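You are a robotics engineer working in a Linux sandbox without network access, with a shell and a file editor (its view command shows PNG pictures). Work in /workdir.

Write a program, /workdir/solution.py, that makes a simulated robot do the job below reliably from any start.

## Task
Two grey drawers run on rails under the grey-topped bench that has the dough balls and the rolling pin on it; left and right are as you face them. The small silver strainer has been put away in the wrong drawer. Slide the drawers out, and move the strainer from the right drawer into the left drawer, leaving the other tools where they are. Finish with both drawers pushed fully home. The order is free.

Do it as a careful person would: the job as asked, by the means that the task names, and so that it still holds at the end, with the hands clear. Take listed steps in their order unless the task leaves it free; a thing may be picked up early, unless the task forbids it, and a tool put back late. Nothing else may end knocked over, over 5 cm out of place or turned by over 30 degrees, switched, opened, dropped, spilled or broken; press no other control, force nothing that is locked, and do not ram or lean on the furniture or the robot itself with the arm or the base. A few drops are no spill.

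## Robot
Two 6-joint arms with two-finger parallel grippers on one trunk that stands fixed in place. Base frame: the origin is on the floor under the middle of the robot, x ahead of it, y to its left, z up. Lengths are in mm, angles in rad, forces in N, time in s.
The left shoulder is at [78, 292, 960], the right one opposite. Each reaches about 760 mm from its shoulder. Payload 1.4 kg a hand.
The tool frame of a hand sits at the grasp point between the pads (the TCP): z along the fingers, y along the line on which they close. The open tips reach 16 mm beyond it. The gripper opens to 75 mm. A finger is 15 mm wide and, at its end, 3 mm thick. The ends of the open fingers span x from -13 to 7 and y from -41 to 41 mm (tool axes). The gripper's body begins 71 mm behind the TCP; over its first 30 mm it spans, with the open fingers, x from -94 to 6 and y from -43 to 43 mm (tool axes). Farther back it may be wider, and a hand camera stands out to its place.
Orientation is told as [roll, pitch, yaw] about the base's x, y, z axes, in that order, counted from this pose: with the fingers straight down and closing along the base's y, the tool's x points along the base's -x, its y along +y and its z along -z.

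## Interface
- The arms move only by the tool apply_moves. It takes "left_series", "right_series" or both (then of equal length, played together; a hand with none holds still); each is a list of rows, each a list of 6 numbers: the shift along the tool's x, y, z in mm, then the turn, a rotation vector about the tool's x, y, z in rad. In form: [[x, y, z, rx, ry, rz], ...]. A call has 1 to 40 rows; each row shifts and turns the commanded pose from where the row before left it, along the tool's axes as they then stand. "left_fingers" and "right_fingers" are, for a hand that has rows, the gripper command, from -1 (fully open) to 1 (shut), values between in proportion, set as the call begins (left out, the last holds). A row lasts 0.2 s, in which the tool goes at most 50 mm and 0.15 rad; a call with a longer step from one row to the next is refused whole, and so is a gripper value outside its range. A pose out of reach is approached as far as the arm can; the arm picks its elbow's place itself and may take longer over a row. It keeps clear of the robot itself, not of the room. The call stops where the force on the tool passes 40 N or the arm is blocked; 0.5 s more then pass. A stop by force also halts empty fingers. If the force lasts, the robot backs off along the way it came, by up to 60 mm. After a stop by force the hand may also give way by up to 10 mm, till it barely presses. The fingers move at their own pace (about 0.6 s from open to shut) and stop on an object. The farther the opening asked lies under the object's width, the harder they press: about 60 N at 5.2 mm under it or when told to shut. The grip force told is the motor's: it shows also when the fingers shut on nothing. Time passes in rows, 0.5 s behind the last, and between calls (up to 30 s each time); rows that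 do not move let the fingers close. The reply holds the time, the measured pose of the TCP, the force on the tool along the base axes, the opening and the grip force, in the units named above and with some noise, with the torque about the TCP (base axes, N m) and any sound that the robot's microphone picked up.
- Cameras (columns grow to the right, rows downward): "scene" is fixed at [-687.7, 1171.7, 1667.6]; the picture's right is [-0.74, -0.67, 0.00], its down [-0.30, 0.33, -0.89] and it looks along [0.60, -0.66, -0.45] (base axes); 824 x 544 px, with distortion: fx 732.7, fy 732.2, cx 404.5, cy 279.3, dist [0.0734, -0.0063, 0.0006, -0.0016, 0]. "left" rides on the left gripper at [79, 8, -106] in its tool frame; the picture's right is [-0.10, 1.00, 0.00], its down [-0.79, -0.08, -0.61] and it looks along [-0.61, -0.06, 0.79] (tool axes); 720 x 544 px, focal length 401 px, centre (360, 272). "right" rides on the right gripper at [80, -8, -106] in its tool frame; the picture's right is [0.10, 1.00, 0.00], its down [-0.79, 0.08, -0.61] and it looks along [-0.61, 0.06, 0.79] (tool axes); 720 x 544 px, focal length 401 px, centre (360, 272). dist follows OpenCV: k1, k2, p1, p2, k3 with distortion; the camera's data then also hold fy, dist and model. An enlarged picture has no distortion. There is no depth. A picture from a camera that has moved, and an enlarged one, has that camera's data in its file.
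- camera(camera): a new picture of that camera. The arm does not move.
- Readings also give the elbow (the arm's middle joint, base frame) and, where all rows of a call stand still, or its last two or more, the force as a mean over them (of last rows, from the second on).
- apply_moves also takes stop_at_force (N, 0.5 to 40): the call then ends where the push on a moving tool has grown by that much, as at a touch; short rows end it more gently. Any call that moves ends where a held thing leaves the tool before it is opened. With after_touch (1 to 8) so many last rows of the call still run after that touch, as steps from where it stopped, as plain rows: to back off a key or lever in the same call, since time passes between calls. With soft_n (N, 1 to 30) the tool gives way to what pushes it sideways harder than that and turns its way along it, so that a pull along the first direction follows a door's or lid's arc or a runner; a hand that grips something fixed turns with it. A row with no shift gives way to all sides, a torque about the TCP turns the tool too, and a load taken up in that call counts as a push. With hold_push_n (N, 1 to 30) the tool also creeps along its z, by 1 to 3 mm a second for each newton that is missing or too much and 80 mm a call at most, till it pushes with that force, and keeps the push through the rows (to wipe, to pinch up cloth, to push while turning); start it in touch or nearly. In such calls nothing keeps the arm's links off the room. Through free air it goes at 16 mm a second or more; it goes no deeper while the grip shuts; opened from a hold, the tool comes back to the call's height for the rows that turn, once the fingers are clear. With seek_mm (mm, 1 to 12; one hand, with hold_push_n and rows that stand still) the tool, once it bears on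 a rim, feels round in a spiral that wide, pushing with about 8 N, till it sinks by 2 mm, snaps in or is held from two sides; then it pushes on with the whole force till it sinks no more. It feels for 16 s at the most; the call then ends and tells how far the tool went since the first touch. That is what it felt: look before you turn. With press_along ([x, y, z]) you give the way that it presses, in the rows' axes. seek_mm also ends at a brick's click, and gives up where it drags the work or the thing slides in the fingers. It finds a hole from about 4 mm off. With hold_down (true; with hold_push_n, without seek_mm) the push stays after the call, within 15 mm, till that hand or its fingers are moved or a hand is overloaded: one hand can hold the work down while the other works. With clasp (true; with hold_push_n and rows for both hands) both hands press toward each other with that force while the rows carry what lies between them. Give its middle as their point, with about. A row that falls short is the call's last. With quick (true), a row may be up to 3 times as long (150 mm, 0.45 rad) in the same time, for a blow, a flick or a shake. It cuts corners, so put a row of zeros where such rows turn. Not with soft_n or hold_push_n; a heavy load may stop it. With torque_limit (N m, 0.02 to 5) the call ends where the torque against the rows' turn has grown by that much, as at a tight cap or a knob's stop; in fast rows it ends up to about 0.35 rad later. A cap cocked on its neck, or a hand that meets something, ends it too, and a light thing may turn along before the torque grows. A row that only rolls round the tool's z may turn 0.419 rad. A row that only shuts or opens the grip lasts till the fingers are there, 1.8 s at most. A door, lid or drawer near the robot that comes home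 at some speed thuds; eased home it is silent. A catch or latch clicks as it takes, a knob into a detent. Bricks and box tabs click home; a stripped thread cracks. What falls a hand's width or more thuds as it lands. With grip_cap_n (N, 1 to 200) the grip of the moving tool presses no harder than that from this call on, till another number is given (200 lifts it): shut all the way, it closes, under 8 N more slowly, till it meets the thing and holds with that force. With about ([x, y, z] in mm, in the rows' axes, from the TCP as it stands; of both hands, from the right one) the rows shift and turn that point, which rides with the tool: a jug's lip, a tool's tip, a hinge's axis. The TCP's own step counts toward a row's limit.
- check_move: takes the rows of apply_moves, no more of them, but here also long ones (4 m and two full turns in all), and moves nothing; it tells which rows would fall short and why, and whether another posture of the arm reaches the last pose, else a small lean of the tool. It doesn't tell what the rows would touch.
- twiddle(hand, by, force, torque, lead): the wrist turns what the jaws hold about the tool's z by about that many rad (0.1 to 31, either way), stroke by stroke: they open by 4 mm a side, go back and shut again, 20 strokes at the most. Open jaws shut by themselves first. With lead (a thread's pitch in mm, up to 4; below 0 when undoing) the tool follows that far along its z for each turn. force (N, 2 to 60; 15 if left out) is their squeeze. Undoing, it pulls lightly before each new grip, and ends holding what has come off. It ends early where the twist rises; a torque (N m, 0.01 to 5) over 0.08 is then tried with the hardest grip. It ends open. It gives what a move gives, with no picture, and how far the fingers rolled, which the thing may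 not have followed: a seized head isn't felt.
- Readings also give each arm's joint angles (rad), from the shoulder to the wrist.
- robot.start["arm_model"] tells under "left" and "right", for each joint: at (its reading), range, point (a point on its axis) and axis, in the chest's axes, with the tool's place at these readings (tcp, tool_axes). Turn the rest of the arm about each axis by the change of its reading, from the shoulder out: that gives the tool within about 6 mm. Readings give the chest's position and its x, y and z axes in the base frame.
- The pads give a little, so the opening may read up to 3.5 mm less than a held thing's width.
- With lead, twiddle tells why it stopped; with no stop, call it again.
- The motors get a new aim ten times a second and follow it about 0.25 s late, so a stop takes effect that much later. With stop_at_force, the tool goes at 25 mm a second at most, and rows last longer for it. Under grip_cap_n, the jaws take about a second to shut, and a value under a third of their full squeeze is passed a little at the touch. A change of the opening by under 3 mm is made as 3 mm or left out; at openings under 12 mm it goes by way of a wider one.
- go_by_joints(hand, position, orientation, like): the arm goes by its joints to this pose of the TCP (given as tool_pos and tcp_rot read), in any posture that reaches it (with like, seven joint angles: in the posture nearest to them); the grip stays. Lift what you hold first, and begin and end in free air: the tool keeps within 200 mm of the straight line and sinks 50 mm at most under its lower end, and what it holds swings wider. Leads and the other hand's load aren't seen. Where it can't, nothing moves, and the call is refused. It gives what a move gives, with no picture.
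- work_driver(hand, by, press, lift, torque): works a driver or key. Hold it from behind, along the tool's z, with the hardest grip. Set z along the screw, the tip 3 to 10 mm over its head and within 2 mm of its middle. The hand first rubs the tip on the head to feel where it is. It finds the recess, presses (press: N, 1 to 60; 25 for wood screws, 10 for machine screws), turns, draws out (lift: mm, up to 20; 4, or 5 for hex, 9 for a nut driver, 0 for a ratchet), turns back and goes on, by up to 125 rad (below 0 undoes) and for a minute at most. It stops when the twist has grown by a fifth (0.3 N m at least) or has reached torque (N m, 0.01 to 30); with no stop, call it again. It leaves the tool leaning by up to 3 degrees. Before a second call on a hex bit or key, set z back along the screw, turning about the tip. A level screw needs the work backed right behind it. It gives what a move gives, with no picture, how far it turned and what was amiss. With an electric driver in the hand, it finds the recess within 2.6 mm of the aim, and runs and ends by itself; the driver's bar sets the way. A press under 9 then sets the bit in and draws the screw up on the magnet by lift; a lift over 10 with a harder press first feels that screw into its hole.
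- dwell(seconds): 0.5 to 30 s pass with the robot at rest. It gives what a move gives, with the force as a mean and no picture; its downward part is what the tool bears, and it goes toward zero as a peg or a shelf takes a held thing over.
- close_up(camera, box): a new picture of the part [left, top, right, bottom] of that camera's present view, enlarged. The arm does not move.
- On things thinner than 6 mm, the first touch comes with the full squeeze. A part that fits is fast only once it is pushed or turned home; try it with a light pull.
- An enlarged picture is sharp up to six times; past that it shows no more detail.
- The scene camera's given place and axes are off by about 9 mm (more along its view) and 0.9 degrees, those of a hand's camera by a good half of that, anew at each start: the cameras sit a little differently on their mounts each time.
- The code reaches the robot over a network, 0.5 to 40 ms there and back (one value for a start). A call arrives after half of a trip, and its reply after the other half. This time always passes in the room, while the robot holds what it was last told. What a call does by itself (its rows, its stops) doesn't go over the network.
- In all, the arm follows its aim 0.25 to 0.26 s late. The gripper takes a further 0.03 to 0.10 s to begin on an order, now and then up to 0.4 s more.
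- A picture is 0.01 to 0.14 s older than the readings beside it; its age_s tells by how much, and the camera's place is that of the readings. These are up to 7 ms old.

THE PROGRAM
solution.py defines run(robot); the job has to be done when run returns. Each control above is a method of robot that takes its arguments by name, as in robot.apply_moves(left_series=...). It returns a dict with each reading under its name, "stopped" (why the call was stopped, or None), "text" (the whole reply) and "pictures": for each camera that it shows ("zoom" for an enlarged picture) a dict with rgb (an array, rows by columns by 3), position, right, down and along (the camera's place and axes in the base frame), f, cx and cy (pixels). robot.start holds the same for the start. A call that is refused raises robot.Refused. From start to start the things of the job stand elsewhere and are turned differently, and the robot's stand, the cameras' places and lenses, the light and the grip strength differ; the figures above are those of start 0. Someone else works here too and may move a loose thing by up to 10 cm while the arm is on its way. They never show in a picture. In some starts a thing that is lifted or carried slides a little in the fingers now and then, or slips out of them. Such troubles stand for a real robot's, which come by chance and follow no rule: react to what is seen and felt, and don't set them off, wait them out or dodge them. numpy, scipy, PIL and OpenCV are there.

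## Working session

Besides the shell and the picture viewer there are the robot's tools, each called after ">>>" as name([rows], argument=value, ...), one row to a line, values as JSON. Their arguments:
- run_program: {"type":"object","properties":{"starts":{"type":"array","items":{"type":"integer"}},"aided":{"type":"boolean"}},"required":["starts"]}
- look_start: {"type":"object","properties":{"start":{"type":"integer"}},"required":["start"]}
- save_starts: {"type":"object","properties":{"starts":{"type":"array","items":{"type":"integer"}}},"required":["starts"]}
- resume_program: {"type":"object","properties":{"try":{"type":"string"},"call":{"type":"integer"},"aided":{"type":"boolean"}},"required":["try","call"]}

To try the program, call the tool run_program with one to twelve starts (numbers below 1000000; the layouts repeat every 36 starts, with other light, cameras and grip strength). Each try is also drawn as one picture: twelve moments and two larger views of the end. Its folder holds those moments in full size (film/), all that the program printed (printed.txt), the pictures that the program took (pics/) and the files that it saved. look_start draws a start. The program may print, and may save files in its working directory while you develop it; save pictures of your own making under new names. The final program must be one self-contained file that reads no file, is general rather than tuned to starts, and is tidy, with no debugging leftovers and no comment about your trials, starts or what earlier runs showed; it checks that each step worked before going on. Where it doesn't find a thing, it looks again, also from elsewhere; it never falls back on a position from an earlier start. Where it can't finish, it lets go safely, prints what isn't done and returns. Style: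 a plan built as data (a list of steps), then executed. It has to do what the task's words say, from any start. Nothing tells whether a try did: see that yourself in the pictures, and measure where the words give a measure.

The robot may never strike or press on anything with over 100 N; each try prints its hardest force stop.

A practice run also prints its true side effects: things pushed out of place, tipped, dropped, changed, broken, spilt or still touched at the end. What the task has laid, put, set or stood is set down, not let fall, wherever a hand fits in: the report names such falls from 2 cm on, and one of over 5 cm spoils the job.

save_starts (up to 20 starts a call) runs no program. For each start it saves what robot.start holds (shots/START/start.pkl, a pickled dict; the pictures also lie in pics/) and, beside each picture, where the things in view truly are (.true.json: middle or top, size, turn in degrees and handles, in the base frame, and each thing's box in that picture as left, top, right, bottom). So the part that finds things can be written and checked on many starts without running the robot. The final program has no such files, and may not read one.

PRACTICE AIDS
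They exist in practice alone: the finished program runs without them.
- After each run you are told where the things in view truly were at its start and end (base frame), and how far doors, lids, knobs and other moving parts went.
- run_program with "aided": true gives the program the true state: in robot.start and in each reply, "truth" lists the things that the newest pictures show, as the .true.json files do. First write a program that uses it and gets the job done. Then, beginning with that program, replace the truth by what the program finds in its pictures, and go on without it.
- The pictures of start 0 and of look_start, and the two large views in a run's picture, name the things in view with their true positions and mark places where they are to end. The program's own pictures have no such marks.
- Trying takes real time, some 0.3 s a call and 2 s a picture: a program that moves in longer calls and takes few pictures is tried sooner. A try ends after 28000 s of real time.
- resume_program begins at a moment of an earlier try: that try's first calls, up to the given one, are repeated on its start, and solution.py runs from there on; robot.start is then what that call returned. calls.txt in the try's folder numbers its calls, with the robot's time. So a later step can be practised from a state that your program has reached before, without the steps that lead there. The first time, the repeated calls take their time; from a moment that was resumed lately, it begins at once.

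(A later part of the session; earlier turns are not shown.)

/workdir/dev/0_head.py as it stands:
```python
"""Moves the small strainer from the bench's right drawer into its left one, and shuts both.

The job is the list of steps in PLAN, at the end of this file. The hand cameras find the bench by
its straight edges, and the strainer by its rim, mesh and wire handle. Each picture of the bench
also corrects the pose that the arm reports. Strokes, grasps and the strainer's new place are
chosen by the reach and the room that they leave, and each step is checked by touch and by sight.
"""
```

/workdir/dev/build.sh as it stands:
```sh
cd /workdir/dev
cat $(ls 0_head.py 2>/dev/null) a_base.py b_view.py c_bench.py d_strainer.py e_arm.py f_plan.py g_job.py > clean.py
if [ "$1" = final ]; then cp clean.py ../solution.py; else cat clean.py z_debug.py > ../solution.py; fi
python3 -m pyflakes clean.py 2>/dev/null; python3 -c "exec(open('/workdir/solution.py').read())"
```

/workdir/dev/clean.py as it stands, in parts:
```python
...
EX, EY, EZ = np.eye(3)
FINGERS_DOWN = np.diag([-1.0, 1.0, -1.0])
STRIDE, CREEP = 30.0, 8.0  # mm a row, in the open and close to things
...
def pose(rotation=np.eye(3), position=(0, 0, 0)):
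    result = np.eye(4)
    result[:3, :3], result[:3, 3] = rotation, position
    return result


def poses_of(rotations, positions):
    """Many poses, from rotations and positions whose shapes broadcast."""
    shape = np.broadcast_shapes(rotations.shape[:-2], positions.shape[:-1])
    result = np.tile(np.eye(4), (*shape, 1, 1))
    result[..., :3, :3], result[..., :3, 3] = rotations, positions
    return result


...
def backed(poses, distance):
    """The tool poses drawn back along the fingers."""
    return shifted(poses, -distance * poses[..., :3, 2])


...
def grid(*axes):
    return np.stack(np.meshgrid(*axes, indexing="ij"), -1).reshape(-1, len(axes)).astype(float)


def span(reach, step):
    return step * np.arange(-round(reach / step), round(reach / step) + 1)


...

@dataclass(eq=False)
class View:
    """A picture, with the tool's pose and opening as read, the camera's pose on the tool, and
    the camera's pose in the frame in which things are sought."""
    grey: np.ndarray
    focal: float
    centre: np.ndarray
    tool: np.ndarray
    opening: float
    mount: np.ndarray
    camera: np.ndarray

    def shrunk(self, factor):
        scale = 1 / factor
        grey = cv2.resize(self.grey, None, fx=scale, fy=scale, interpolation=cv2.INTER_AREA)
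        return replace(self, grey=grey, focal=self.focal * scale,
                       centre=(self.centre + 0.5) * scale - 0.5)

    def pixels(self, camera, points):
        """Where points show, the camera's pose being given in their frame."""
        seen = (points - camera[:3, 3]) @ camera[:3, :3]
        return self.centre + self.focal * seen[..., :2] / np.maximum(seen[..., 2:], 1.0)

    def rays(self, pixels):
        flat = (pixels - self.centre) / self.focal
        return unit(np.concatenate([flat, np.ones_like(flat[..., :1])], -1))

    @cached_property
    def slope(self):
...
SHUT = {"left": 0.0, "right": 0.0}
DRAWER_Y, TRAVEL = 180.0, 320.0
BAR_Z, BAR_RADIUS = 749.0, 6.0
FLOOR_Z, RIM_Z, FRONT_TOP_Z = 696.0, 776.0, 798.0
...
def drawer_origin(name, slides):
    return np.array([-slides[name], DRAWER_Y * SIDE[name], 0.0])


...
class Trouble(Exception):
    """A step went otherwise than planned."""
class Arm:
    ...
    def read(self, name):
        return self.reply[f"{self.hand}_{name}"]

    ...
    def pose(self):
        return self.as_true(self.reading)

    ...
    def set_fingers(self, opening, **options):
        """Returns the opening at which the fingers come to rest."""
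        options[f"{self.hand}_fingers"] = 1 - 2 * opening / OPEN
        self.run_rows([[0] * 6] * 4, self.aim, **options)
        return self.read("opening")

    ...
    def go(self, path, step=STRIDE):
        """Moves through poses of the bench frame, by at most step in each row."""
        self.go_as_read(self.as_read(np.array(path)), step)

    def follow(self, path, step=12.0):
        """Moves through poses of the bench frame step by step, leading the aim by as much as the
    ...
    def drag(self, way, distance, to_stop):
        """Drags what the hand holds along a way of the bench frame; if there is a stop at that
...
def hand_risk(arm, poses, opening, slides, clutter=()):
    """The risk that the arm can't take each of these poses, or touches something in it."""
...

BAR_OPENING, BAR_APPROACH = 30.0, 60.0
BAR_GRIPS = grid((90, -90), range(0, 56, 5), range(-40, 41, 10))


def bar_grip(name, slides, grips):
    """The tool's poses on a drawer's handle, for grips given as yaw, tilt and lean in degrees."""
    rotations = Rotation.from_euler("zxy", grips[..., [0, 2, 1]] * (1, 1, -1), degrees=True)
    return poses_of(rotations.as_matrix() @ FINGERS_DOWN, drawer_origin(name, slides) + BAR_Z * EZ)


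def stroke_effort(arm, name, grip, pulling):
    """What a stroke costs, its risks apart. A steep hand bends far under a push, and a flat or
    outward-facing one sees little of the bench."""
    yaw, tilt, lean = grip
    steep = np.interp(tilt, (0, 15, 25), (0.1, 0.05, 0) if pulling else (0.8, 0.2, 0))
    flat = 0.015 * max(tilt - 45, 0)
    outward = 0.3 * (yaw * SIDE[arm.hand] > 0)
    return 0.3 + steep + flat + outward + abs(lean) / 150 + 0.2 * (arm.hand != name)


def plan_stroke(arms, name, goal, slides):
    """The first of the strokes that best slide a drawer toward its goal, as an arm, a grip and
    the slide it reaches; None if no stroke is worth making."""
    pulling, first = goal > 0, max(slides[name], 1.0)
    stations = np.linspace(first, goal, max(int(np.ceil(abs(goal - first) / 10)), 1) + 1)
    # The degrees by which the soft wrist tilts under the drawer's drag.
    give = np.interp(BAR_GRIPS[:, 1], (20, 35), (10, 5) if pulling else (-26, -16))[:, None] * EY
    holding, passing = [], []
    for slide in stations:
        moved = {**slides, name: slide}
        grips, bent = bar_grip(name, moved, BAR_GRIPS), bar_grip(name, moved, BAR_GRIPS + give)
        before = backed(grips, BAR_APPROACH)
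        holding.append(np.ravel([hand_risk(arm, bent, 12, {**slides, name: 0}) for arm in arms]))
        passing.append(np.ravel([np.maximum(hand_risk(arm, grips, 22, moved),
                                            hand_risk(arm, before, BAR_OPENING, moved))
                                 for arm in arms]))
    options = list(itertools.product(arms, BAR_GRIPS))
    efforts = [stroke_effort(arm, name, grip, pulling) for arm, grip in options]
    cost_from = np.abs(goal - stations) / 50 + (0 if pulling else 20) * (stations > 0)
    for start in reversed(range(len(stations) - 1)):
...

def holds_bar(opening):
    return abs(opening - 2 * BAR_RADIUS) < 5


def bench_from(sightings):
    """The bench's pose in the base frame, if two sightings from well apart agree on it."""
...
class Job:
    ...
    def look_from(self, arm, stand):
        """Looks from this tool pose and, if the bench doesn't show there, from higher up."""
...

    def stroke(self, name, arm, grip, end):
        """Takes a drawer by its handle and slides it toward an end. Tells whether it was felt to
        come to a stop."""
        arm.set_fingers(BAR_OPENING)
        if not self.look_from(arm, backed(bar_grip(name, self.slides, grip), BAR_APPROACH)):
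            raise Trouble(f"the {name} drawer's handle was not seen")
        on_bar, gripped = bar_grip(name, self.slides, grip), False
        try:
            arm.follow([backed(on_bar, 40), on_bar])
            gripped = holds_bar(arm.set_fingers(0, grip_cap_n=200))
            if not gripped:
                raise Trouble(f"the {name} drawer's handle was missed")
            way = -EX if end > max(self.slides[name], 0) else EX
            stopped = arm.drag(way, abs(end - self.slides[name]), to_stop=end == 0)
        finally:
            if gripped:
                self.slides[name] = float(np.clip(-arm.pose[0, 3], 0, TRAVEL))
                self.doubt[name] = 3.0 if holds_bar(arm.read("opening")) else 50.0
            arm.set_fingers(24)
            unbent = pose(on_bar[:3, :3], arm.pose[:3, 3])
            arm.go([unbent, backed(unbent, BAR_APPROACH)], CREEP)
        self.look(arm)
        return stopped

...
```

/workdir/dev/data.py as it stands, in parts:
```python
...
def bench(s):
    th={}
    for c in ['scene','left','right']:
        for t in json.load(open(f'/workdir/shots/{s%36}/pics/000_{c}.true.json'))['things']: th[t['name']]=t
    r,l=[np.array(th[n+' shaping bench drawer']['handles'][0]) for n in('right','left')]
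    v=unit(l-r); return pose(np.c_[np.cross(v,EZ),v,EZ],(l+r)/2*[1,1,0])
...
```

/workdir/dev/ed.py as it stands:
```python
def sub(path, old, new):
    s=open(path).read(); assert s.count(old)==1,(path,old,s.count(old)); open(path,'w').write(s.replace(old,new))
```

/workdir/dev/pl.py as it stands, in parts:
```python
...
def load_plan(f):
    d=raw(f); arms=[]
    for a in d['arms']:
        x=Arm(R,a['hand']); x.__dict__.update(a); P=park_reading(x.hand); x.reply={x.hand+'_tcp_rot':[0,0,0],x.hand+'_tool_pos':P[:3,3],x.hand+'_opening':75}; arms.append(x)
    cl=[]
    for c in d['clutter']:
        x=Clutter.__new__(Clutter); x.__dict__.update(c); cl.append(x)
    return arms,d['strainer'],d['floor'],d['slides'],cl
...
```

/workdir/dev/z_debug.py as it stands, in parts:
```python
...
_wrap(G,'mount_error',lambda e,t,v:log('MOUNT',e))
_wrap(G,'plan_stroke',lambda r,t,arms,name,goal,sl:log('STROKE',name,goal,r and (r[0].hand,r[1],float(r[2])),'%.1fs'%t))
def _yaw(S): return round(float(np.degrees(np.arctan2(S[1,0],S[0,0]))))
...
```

View /workdir/runs/023_start1020/film.png

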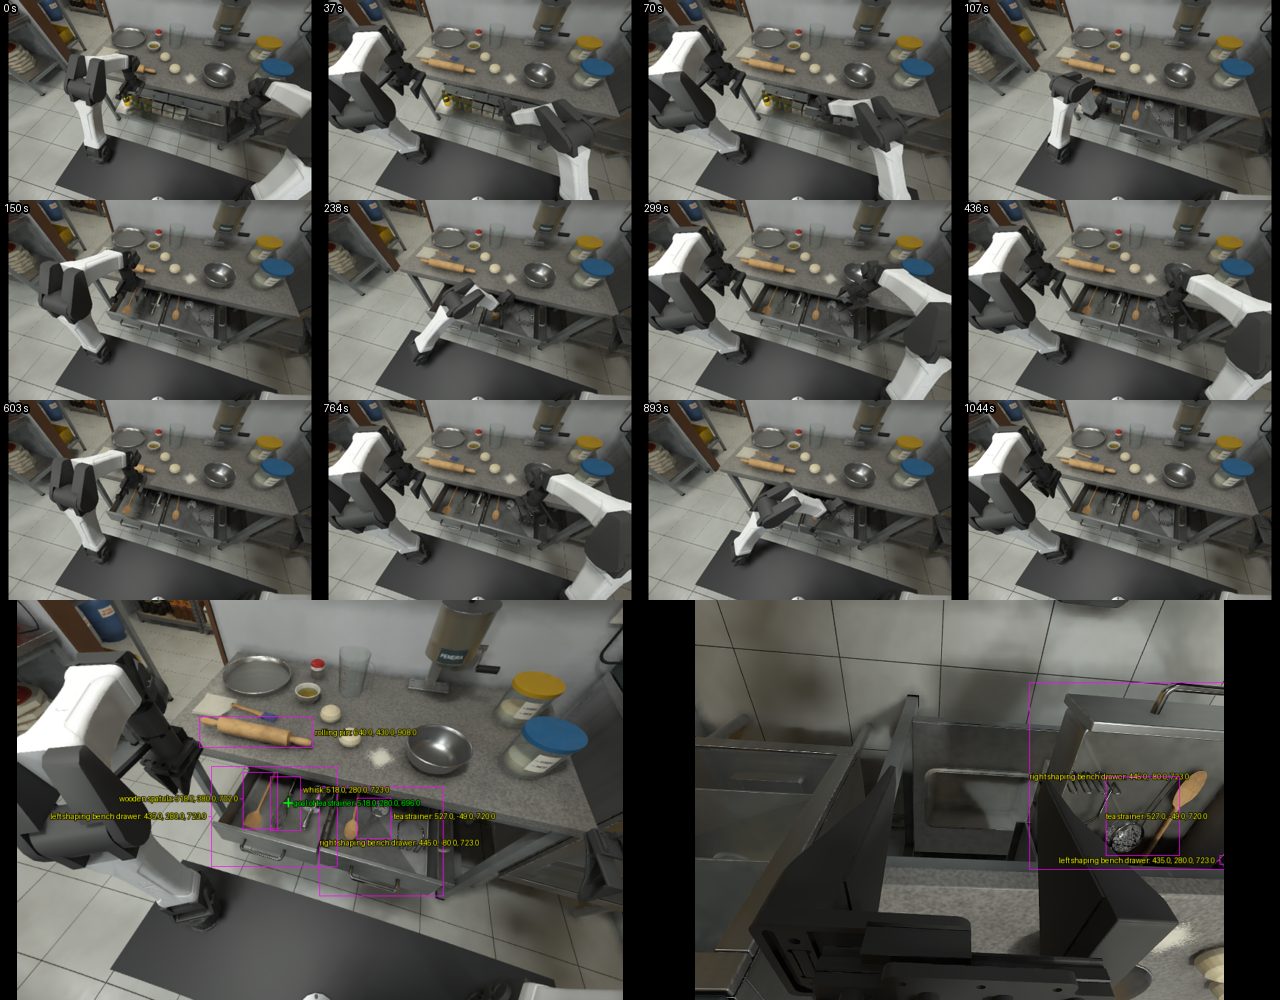

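```bash
cd /workdir/dev; mkdir -p bak8 && cp 0_head.py a_base.py b_view.py c_bench.py d_strainer.py e_arm.py f_plan.py g_job.py z_debug.py clean.py bak8/; cat > p1.py <<'EOF'
from ed import sub
sub('f_plan.py','''BAR_OPENING, BAR_APPROACH = 30.0, 60.0
BAR_GRIPS = grid((90, -90), range(0, 56, 5), range(-40, 41, 10))


def bar_grip(name, slides, grips):
    """The tool's poses on a drawer's handle, for grips given as yaw, tilt and lean in degrees."""
    rotations = Rotation.from_euler("zxy", grips[..., [0, 2, 1]] * (1, 1, -1), degrees=True)
    return poses_of(rotations.as_matrix() @ FINGERS_DOWN, drawer_origin(name, slides) + BAR_Z * EZ)


def stroke_effort(arm, name, grip, pulling):
''','''@dataclass
class Hold:
    """A part of a drawer that the fingers can take, and how much it is shunned."""
    part: str
    point: tuple  # in the drawer's frame
    width: float
    opening: float
    grips: np.ndarray  # the hand's yaw, tilt and lean in degrees
    cost: float

    def tool(self, name, slides, grips):
        turns = Rotation.from_euler("zxy", grips[..., [0, 2, 1]] * (1, 1, -1), degrees=True)
        return poses_of(turns.as_matrix() @ FINGERS_DOWN, drawer_origin(name, slides) + self.point)

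    def holds(self, opening):
        return abs(opening - self.width) < 5


# The top of the front serves where the handle has come too near the robot to be reached.
HOLDS = [Hold("handle", (0, 0, BAR_Z), 2 * BAR_RADIUS, 30.0,
              grid((90, -90), range(0, 56, 5), span(40, 10)), cost=0.0),
         Hold("front", (44, 0, FRONT_TOP_Z - 10), 16.0, 56.0,
              grid((90, -90), range(0, 16, 5), span(30, 10)), cost=0.3)]
APPROACH = 60.0


def stroke_effort(arm, name, hold, grip, pulling):
''')
sub('f_plan.py','''    return 0.3 + steep + flat + outward + abs(lean) / 150 + 0.2 * (arm.hand != name)


def plan_stroke(arms, name, goal, slides):
    """The first of the strokes that best slide a drawer toward its goal, as an arm, a grip and
    the slide it reaches; None if no stroke is worth making."""
    pulling, first = goal > 0, max(slides[name], 1.0)
    stations = np.linspace(first, goal, max(int(np.ceil(abs(goal - first) / 10)), 1) + 1)
    # The degrees by which the soft wrist tilts under the drawer's drag.
    give = np.interp(BAR_GRIPS[:, 1], (20, 35), (10, 5) if pulling else (-26, -16))[:, None] * EY
    holding, passing = [], []
    for slide in stations:
        moved = {**slides, name: slide}
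        grips, bent = bar_grip(name, moved, BAR_GRIPS), bar_grip(name, moved, BAR_GRIPS + give)
        before = backed(grips, BAR_APPROACH)
        holding.append(np.ravel([hand_risk(arm, bent, 12, {**slides, name: 0}) for arm in arms]))
        passing.append(np.ravel([np.maximum(hand_risk(arm, grips, 22, moved),
                                            hand_risk(arm, before, BAR_OPENING, moved))
                                 for arm in arms]))
    options = list(itertools.product(arms, BAR_GRIPS))
    efforts = [stroke_effort(arm, name, grip, pulling) for arm, grip in options]
''','''    return 0.3 + hold.cost + steep + flat + outward + abs(lean) / 150 + 0.2 * (arm.hand != name)


def grip_risks(arm, name, hold, slides, pulling):
    """For each grip on this hold: the risk of dragging the drawer with it, when the soft wrist
    tilts by some degrees, and the risk of taking or leaving it."""
    give = np.interp(hold.grips[:, 1], (20, 35), (10, 5) if pulling else (-26, -16))[:, None] * EY
    tools, bent = [hold.tool(name, slides, grips) for grips in (hold.grips, hold.grips + give)]
    return (hand_risk(arm, bent, hold.width, {**slides, name: -100}),
            np.maximum(hand_risk(arm, tools, hold.opening - 8, slides),
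                       hand_risk(arm, backed(tools, APPROACH), hold.opening, slides)))


def plan_stroke(arms, name, goal, slides):
    """The first of the strokes that best slide a drawer toward its goal, as an arm, a hold, a grip
    and the slide it reaches; None if no stroke is worth making."""
    pulling, first = goal > 0, max(slides[name], 1.0)
    stations = np.linspace(first, goal, max(int(np.ceil(abs(goal - first) / 10)), 1) + 1)
    holding, passing = np.stack([
        np.hstack([grip_risks(arm, name, hold, {**slides, name: slide}, pulling)
                   for arm in arms for hold in HOLDS]) for slide in stations], 1)
    options = [(arm, hold, grip) for arm in arms for hold in HOLDS for grip in hold.grips]
    efforts = [stroke_effort(arm, name, hold, grip, pulling) for arm, hold, grip in options]
''')
sub('g_job.py','''def holds_bar(opening):
    return abs(opening - 2 * BAR_RADIUS) < 5


''','')
sub('g_job.py','''    def stroke(self, name, arm, grip, end):
        """Takes a drawer by its handle and slides it toward an end. Tells whether it was felt to
        come to a stop."""
        arm.set_fingers(BAR_OPENING)
        if not self.look_from(arm, backed(bar_grip(name, self.slides, grip), BAR_APPROACH)):
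            raise Trouble(f"the {name} drawer's handle was not seen")
        on_bar, gripped = bar_grip(name, self.slides, grip), False
        try:
            arm.follow([backed(on_bar, 40), on_bar])
            gripped = holds_bar(arm.set_fingers(0, grip_cap_n=200))
            if not gripped:
                raise Trouble(f"the {name} drawer's handle was missed")
''','''    def stroke(self, name, arm, hold, grip, end):
        """Takes hold of a drawer and slides it toward an end. Tells whether it was felt to stop."""
        arm.set_fingers(hold.opening)
        if not self.look_from(arm, backed(hold.tool(name, self.slides, grip), APPROACH)):
            raise Trouble(f"the {name} drawer's {hold.part} was not seen")
        tool, gripped = hold.tool(name, self.slides, grip), False
        try:
            arm.follow([backed(tool, 40), tool])
            gripped = hold.holds(arm.set_fingers(0, grip_cap_n=200))
            if not gripped:
                raise Trouble(f"the {name} drawer's {hold.part} was missed")
''')
sub('g_job.py','''                self.slides[name] = float(np.clip(-arm.pose[0, 3], 0, TRAVEL))
                self.doubt[name] = 3.0 if holds_bar(arm.read("opening")) else 50.0
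            arm.set_fingers(24)
            unbent = pose(on_bar[:3, :3], arm.pose[:3, 3])
            arm.go([unbent, backed(unbent, BAR_APPROACH)], CREEP)
''','''                self.slides[name] = float(np.clip(hold.point[0] - arm.pose[0, 3], 0, TRAVEL))
                self.doubt[name] = 3.0 if hold.holds(arm.read("opening")) else 50.0
            arm.set_fingers(hold.opening - 6)
            unbent = pose(tool[:3, :3], arm.pose[:3, 3])
            arm.go([unbent, backed(unbent, APPROACH)], CREEP)
''')
sub('z_debug.py',"(r[0].hand,r[1],float(r[2]))","(r[0].hand,r[1].part,r[2],float(r[3]))")
EOF
PYTHONPATH=. python3 p1.py; sh build.sh; cat t35.py; cat > t63.py <<'EOF'
exec(open('pl.py').read())
old={}; exec(open('bak8/clean.py').read(),old)
for run in sys.argv[1:]:
    f=sorted(glob.glob('/workdir/runs/%s/plan*.pkl'%run))[0]
    arms,S,_,sl,cl=load_plan(f); print(run,arms[0].bench[:2,3].round())
    for fn in (old['plan_stroke'],plan_stroke):
        s=dict(SHUT); t0=time.process_time()
        for name,goal in (('right',320.),('left',320.),('left',0.),('right',0.)):
            out=[]
            for _ in range(5):
                p=fn(arms,name,goal,s)
                if p is None: break
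                part=p[1].part[0] if len(p)==4 else 'h'
                end=float(p[-1]); out.append('%s %s %s %.0f'%(p[0].hand[0],part,p[-2].astype(int).tolist(),end))
                if goal>0 and part=='h': end=min(end,arms[0].bench[0,3]-268)
                s[name]=end
                if end==0: break
            print('   ',name,goal,' | '.join(out))
        print('  %.0fs'%(time.process_time()-t0))
EOF
OMP_NUM_THREADS=1 python3 t63.py 023_start1020 023_start1022 023_start1021 020_start110 023_start1028
```

```text
exec(open('t18.py').read().split("if __name__")[0])
def gaps(arm,n,g,sl):
    P=bar_grip(n,sl,np.array(g,float))[None]; m,c,r=arm_shape(arm.hand,arm.as_read(P)); c=place(np.linalg.inv(arm.bench),c)
    sp=gripper_spheres(12); return '%.0f/%.0f/%.2f'%((box_gap(c,room_boxes(sl))-r).min(),(box_gap(place(P,sp[:,:3]),room_boxes(sl))-sp[:,3]).min(),m[0])
seen=set()
for s in range(36):
    B=bench(s); key=tuple(B[:2,3].round())
    if key in seen: continue
    seen.add(key); arms=mkarms(B); sl=dict(SHUT); line=f'{s} {B[:2,3].round()}'
    for n,goal in (('right',320),('left',320),('left',0),('right',0)):
        line+=f' | {n[0]}:'
        for k in range(4):
            if abs(sl[n]-goal)<1: break
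            p=plan_stroke(arms,n,goal,sl)
            if p is None: line+=' none'; break
            sl[n]=p[2]; line+=f' {p[0].hand[0]}{p[1][1]:.0f},{p[1][2]:.0f}>{p[2]:.0f}'
            if not goal: line+='('+gaps(p[0],n,p[1]-(0,np.interp(p[1][1],(20,35),(26,16)),0),sl)+')'
    print(line,flush=True)
023_start1020 [524. 100.]
    right 320.0 r h [90, 45, 0] 111 | r h [90, 10, 0] 270
    left 320.0 l h [-90, 40, 0] 101 | l h [-90, 5, 0] 280
    left 0.0 l h [-90, 20, 10] 138 | l h [-90, 35, 0] 49 | l h [-90, 55, 0] 0
    right 0.0 r h [90, 20, 0] 148 | r h [90, 50, 0] 0
  5s
    right 320.0 r h [90, 45, 0] 151 | r f [90, 0, 0] 320
    left 320.0 l h [-90, 40, 0] 121 | l f [-90, 0, 0] 320
    left 0.0 l f [-90, 15, 20] 180 | l h [-90, 40, 20] 60 | l h [-90, 55, 0] 0
    right 0.0 r f [90, 15, 0] 150 | r h [90, 50, 0] 0
  6s
023_start1022 [524.  47.]
    right 320.0 r h [90, 45, 0] 121 | r h [90, 10, 0] 270
    left 320.0 l h [-90, 40, 0] 101 | l h [-90, 5, 0] 280
    left 0.0 l h [-90, 25, 20] 98 | l h [-90, 50, 0] 0
    right 0.0 r h [90, 20, 0] 148 | r h [90, 50, 10] 0
  4s
    right 320.0 r h [90, 45, 0] 170 | r f [90, 0, 0] 320
    left 320.0 l h [-90, 40, 0] 111 | l f [-90, 5, 0] 320
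    left 0.0 l f [-90, 15, 0] 160 | l h [-90, 30, 0] 100 | l h [-90, 50, 0] 0
    right 0.0 r f [90, 15, 20] 150 | r h [90, 50, 10] 0
  6s
023_start1021 [573.   1.]
    right 320.0 r h [90, 45, 0] 111 | r h [90, 10, 0] 320
    left 320.0 l h [-90, 45, 0] 111 | l h [-90, 10, 0] 320
    left 0.0 l h [-90, 20, 0] 148 | l h [-90, 55, 0] 0
    right 0.0 r h [90, 20, 0] 157 | r h [90, 55, 0] 0
  4s
    right 320.0 r h [90, 45, 0] 111 | r h [90, 10, 0] 320
    left 320.0 l h [-90, 45, 0] 111 | l h [-90, 10, 0] 320
    left 0.0 l h [-90, 20, 0] 138 | l h [-90, 55, 0] 0
    right 0.0 r h [90, 20, 0] 157 | r h [90, 55, 0] 0
  6s
020_start110 [588. 359.]
    right 320.0 l h [-90, 45, -30] 320
    left 320.0 l h [-90, 45, 0] 71 | l h [-90, 15, 10] 260
    left 0.0 l h [-90, 20, 10] 135 | l h [-90, 55, 0] 0
    right 0.0 l h [-90, 50, -40] 0
  3s
    right 320.0 l h [-90, 45, -30] 320
    left 320.0 l h [-90, 45, 0] 121 | l f [-90, 5, 0] 320
    left 0.0 l f [-90, 15, 0] 150 | l h [-90, 50, 0] 0
    right 0.0 l h [-90, 50, -40] 0
  4s
023_start1028 [674. -53.]
    right 320.0 r h [90, 40, 0] 320
    left 320.0 l h [-90, 40, 0] 320
    left 0.0 l h [-90, 25, 0] 260 | l h [-90, 55, 0] 0
    right 0.0 r h [90, 25, 0] 210 | r h [90, 55, 10] 0
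  3s
    right 320.0 r h [90, 40, 0] 320
    left 320.0 l h [-90, 40, 0] 320
    left 0.0 l h [-90, 25, 0] 250 | l h [-90, 55, 0] 0
    right 0.0 r h [90, 25, 0] 210 | r h [90, 55, 10] 0
  4s
```

```bash
cd /workdir/dev; cat > p2.py <<'EOF'
from ed import sub
sub('f_plan.py','{**slides, name: -100}','{**slides, name: 0}')
EOF
PYTHONPATH=. python3 p2.py; sh build.sh
```

```text
(no output)
```

>>> run_program(starts=[1020,1031,110], aided=true)

```text
start 1020: the program ran to its end; ended at 505 s after 555 calls; force stops 0; side effects: none; picture: runs/024_start1020/film.png
truly, at the start (base frame, mm): right shaping bench drawer middle [690.0, -80.0, 723.0], slid to 0.0 (shut 0.0, open 320.0); left shaping bench drawer middle [690.0, 280.0, 723.0], slid to 0.0 (shut 0.0, open 320.0); rolling pin middle [640.0, 430.0, 908.0], turned -90.0 degrees; flour bowl middle [700.0, -180.0, 915.0], turned -180.0 degrees; dough ball middle [720.0, 100.0, 899.0]; dough in a tub middle [750.0, -450.0, 907.0], turned 180.0 degrees; dough tub middle [750.0, -450.0, 944.0], turned -90.0 degrees; dough tub lid middle [750.0, -450.0, 1003.0], turned -90.0 degrees; pastry brush middle [770.0, 500.0, 886.0], turned -100.0 degrees; whisk middle [772.0, 280.0, 723.0], turned 179.0 degrees; dough ball middle [830.0, 200.0, 899.0]
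truly, at the end (base frame, mm): right shaping bench drawer middle [690.0, -80.0, 723.0], slid to 0.0 (shut 0.0, open 320.0); left shaping bench drawer middle [690.0, 280.0, 723.0], slid to 0.0 (shut 0.0, open 320.0); rolling pin middle [640.0, 430.0, 908.0], turned -90.0 degrees
truly, parts that move: right shaping bench drawer slides from 0 (shut) to 320 (open) mm: 0 at the start, 0 to 296.2 on the way, 0 at the end; left shaping bench drawer slides from 0 (shut) to 320 (open) mm: 0 at the start, 0 to 305.6 on the way, 0 at the end
Trying to push the right drawer home: the right drawer's front was missed
The strainer lies in the left drawer, and both drawers are home.

start 1031: the program ran to its end; ended at 521 s after 601 calls; force stops 0; side effects: none; picture: runs/024_start1031/film.png
truly, at the start (base frame, mm): right shaping bench drawer middle [690.0, -80.0, 723.0], slid to 0.0 (shut 0.0, open 320.0); left shaping bench drawer middle [690.0, 280.0, 723.0], slid to 0.0 (shut 0.0, open 320.0); rolling pin middle [640.0, 430.0, 908.0], turned -90.0 degrees; flour bowl middle [700.0, -180.0, 915.0], turned -180.0 degrees; dough ball middle [720.0, 100.0, 899.0]; dough in a tub middle [750.0, -450.0, 907.0], turned 180.0 degrees; dough tub middle [750.0, -450.0, 944.0], turned -90.0 degrees; dough tub lid middle [750.0, -450.0, 1003.0], turned -90.0 degrees; wooden spatula middle [772.0, 380.0, 702.0], turned -178.0 degrees; dough ball middle [830.0, 200.0, 899.0]
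truly, at the end (base frame, mm): right shaping bench drawer middle [690.0, -80.0, 723.0], slid to 0.0 (shut 0.0, open 320.0); left shaping bench drawer middle [690.0, 280.0, 723.0], slid to 0.1 (shut 0.0, open 320.0); rolling pin middle [640.0, 430.0, 908.0], turned -90.0 degrees
truly, parts that move: right shaping bench drawer slides from 0 (shut) to 320 (open) mm: 0 at the start, 0 to 303.3 on the way, 0 at the end; left shaping bench drawer slides from 0 (shut) to 320 (open) mm: 0 at the start, 0 to 310.7 on the way, 0.1 at the end
Trying to push the left drawer home: the left drawer's front was missed
Trying to push the left drawer home: the left drawer's front was missed
Trying to push the right drawer home: the right drawer's front was missed
The strainer lies in the left drawer, and both drawers are home.

start 110: the program ran to its end; ended at 399 s after 455 calls; force stops 1, the hardest at 43 N; side effects: none; picture: runs/024_start110/film.png
truly, at the start (base frame, mm): right shaping bench drawer middle [827.0, 360.0, 723.0], slid to 0.0 (shut 0.0, open 320.0); left shaping bench drawer middle [573.0, 615.0, 723.0], slid to 0.0 (shut 0.0, open 320.0); dough ball middle [721.0, 509.0, 899.0]; rolling pin middle [431.0, 686.0, 908.0], turned -45.0 degrees
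truly, at the end (base frame, mm): right shaping bench drawer middle [827.0, 360.0, 723.0], slid to 0.0 (shut 0.0, open 320.0); left shaping bench drawer middle [573.0, 615.0, 723.0], slid to 0.0 (shut 0.0, open 320.0); rolling pin middle [431.0, 686.0, 908.0], turned -45.0 degrees
truly, parts that move: right shaping bench drawer slides from 0 (shut) to 320 (open) mm: 0 at the start, 0 to 308 on the way, 0 at the end; left shaping bench drawer slides from 0 (shut) to 320 (open) mm: 0 at the start, 0 to 290.7 on the way, 0 at the end
Trying to slide the left drawer out: the left arm was stopped: stopped in row 6 (left hand): the force on the tool passed its limit at 43 N (the readings are from after the stop); the commanded pose is now the measured one
The strainer lies in the left drawer, and both drawers are home.
```

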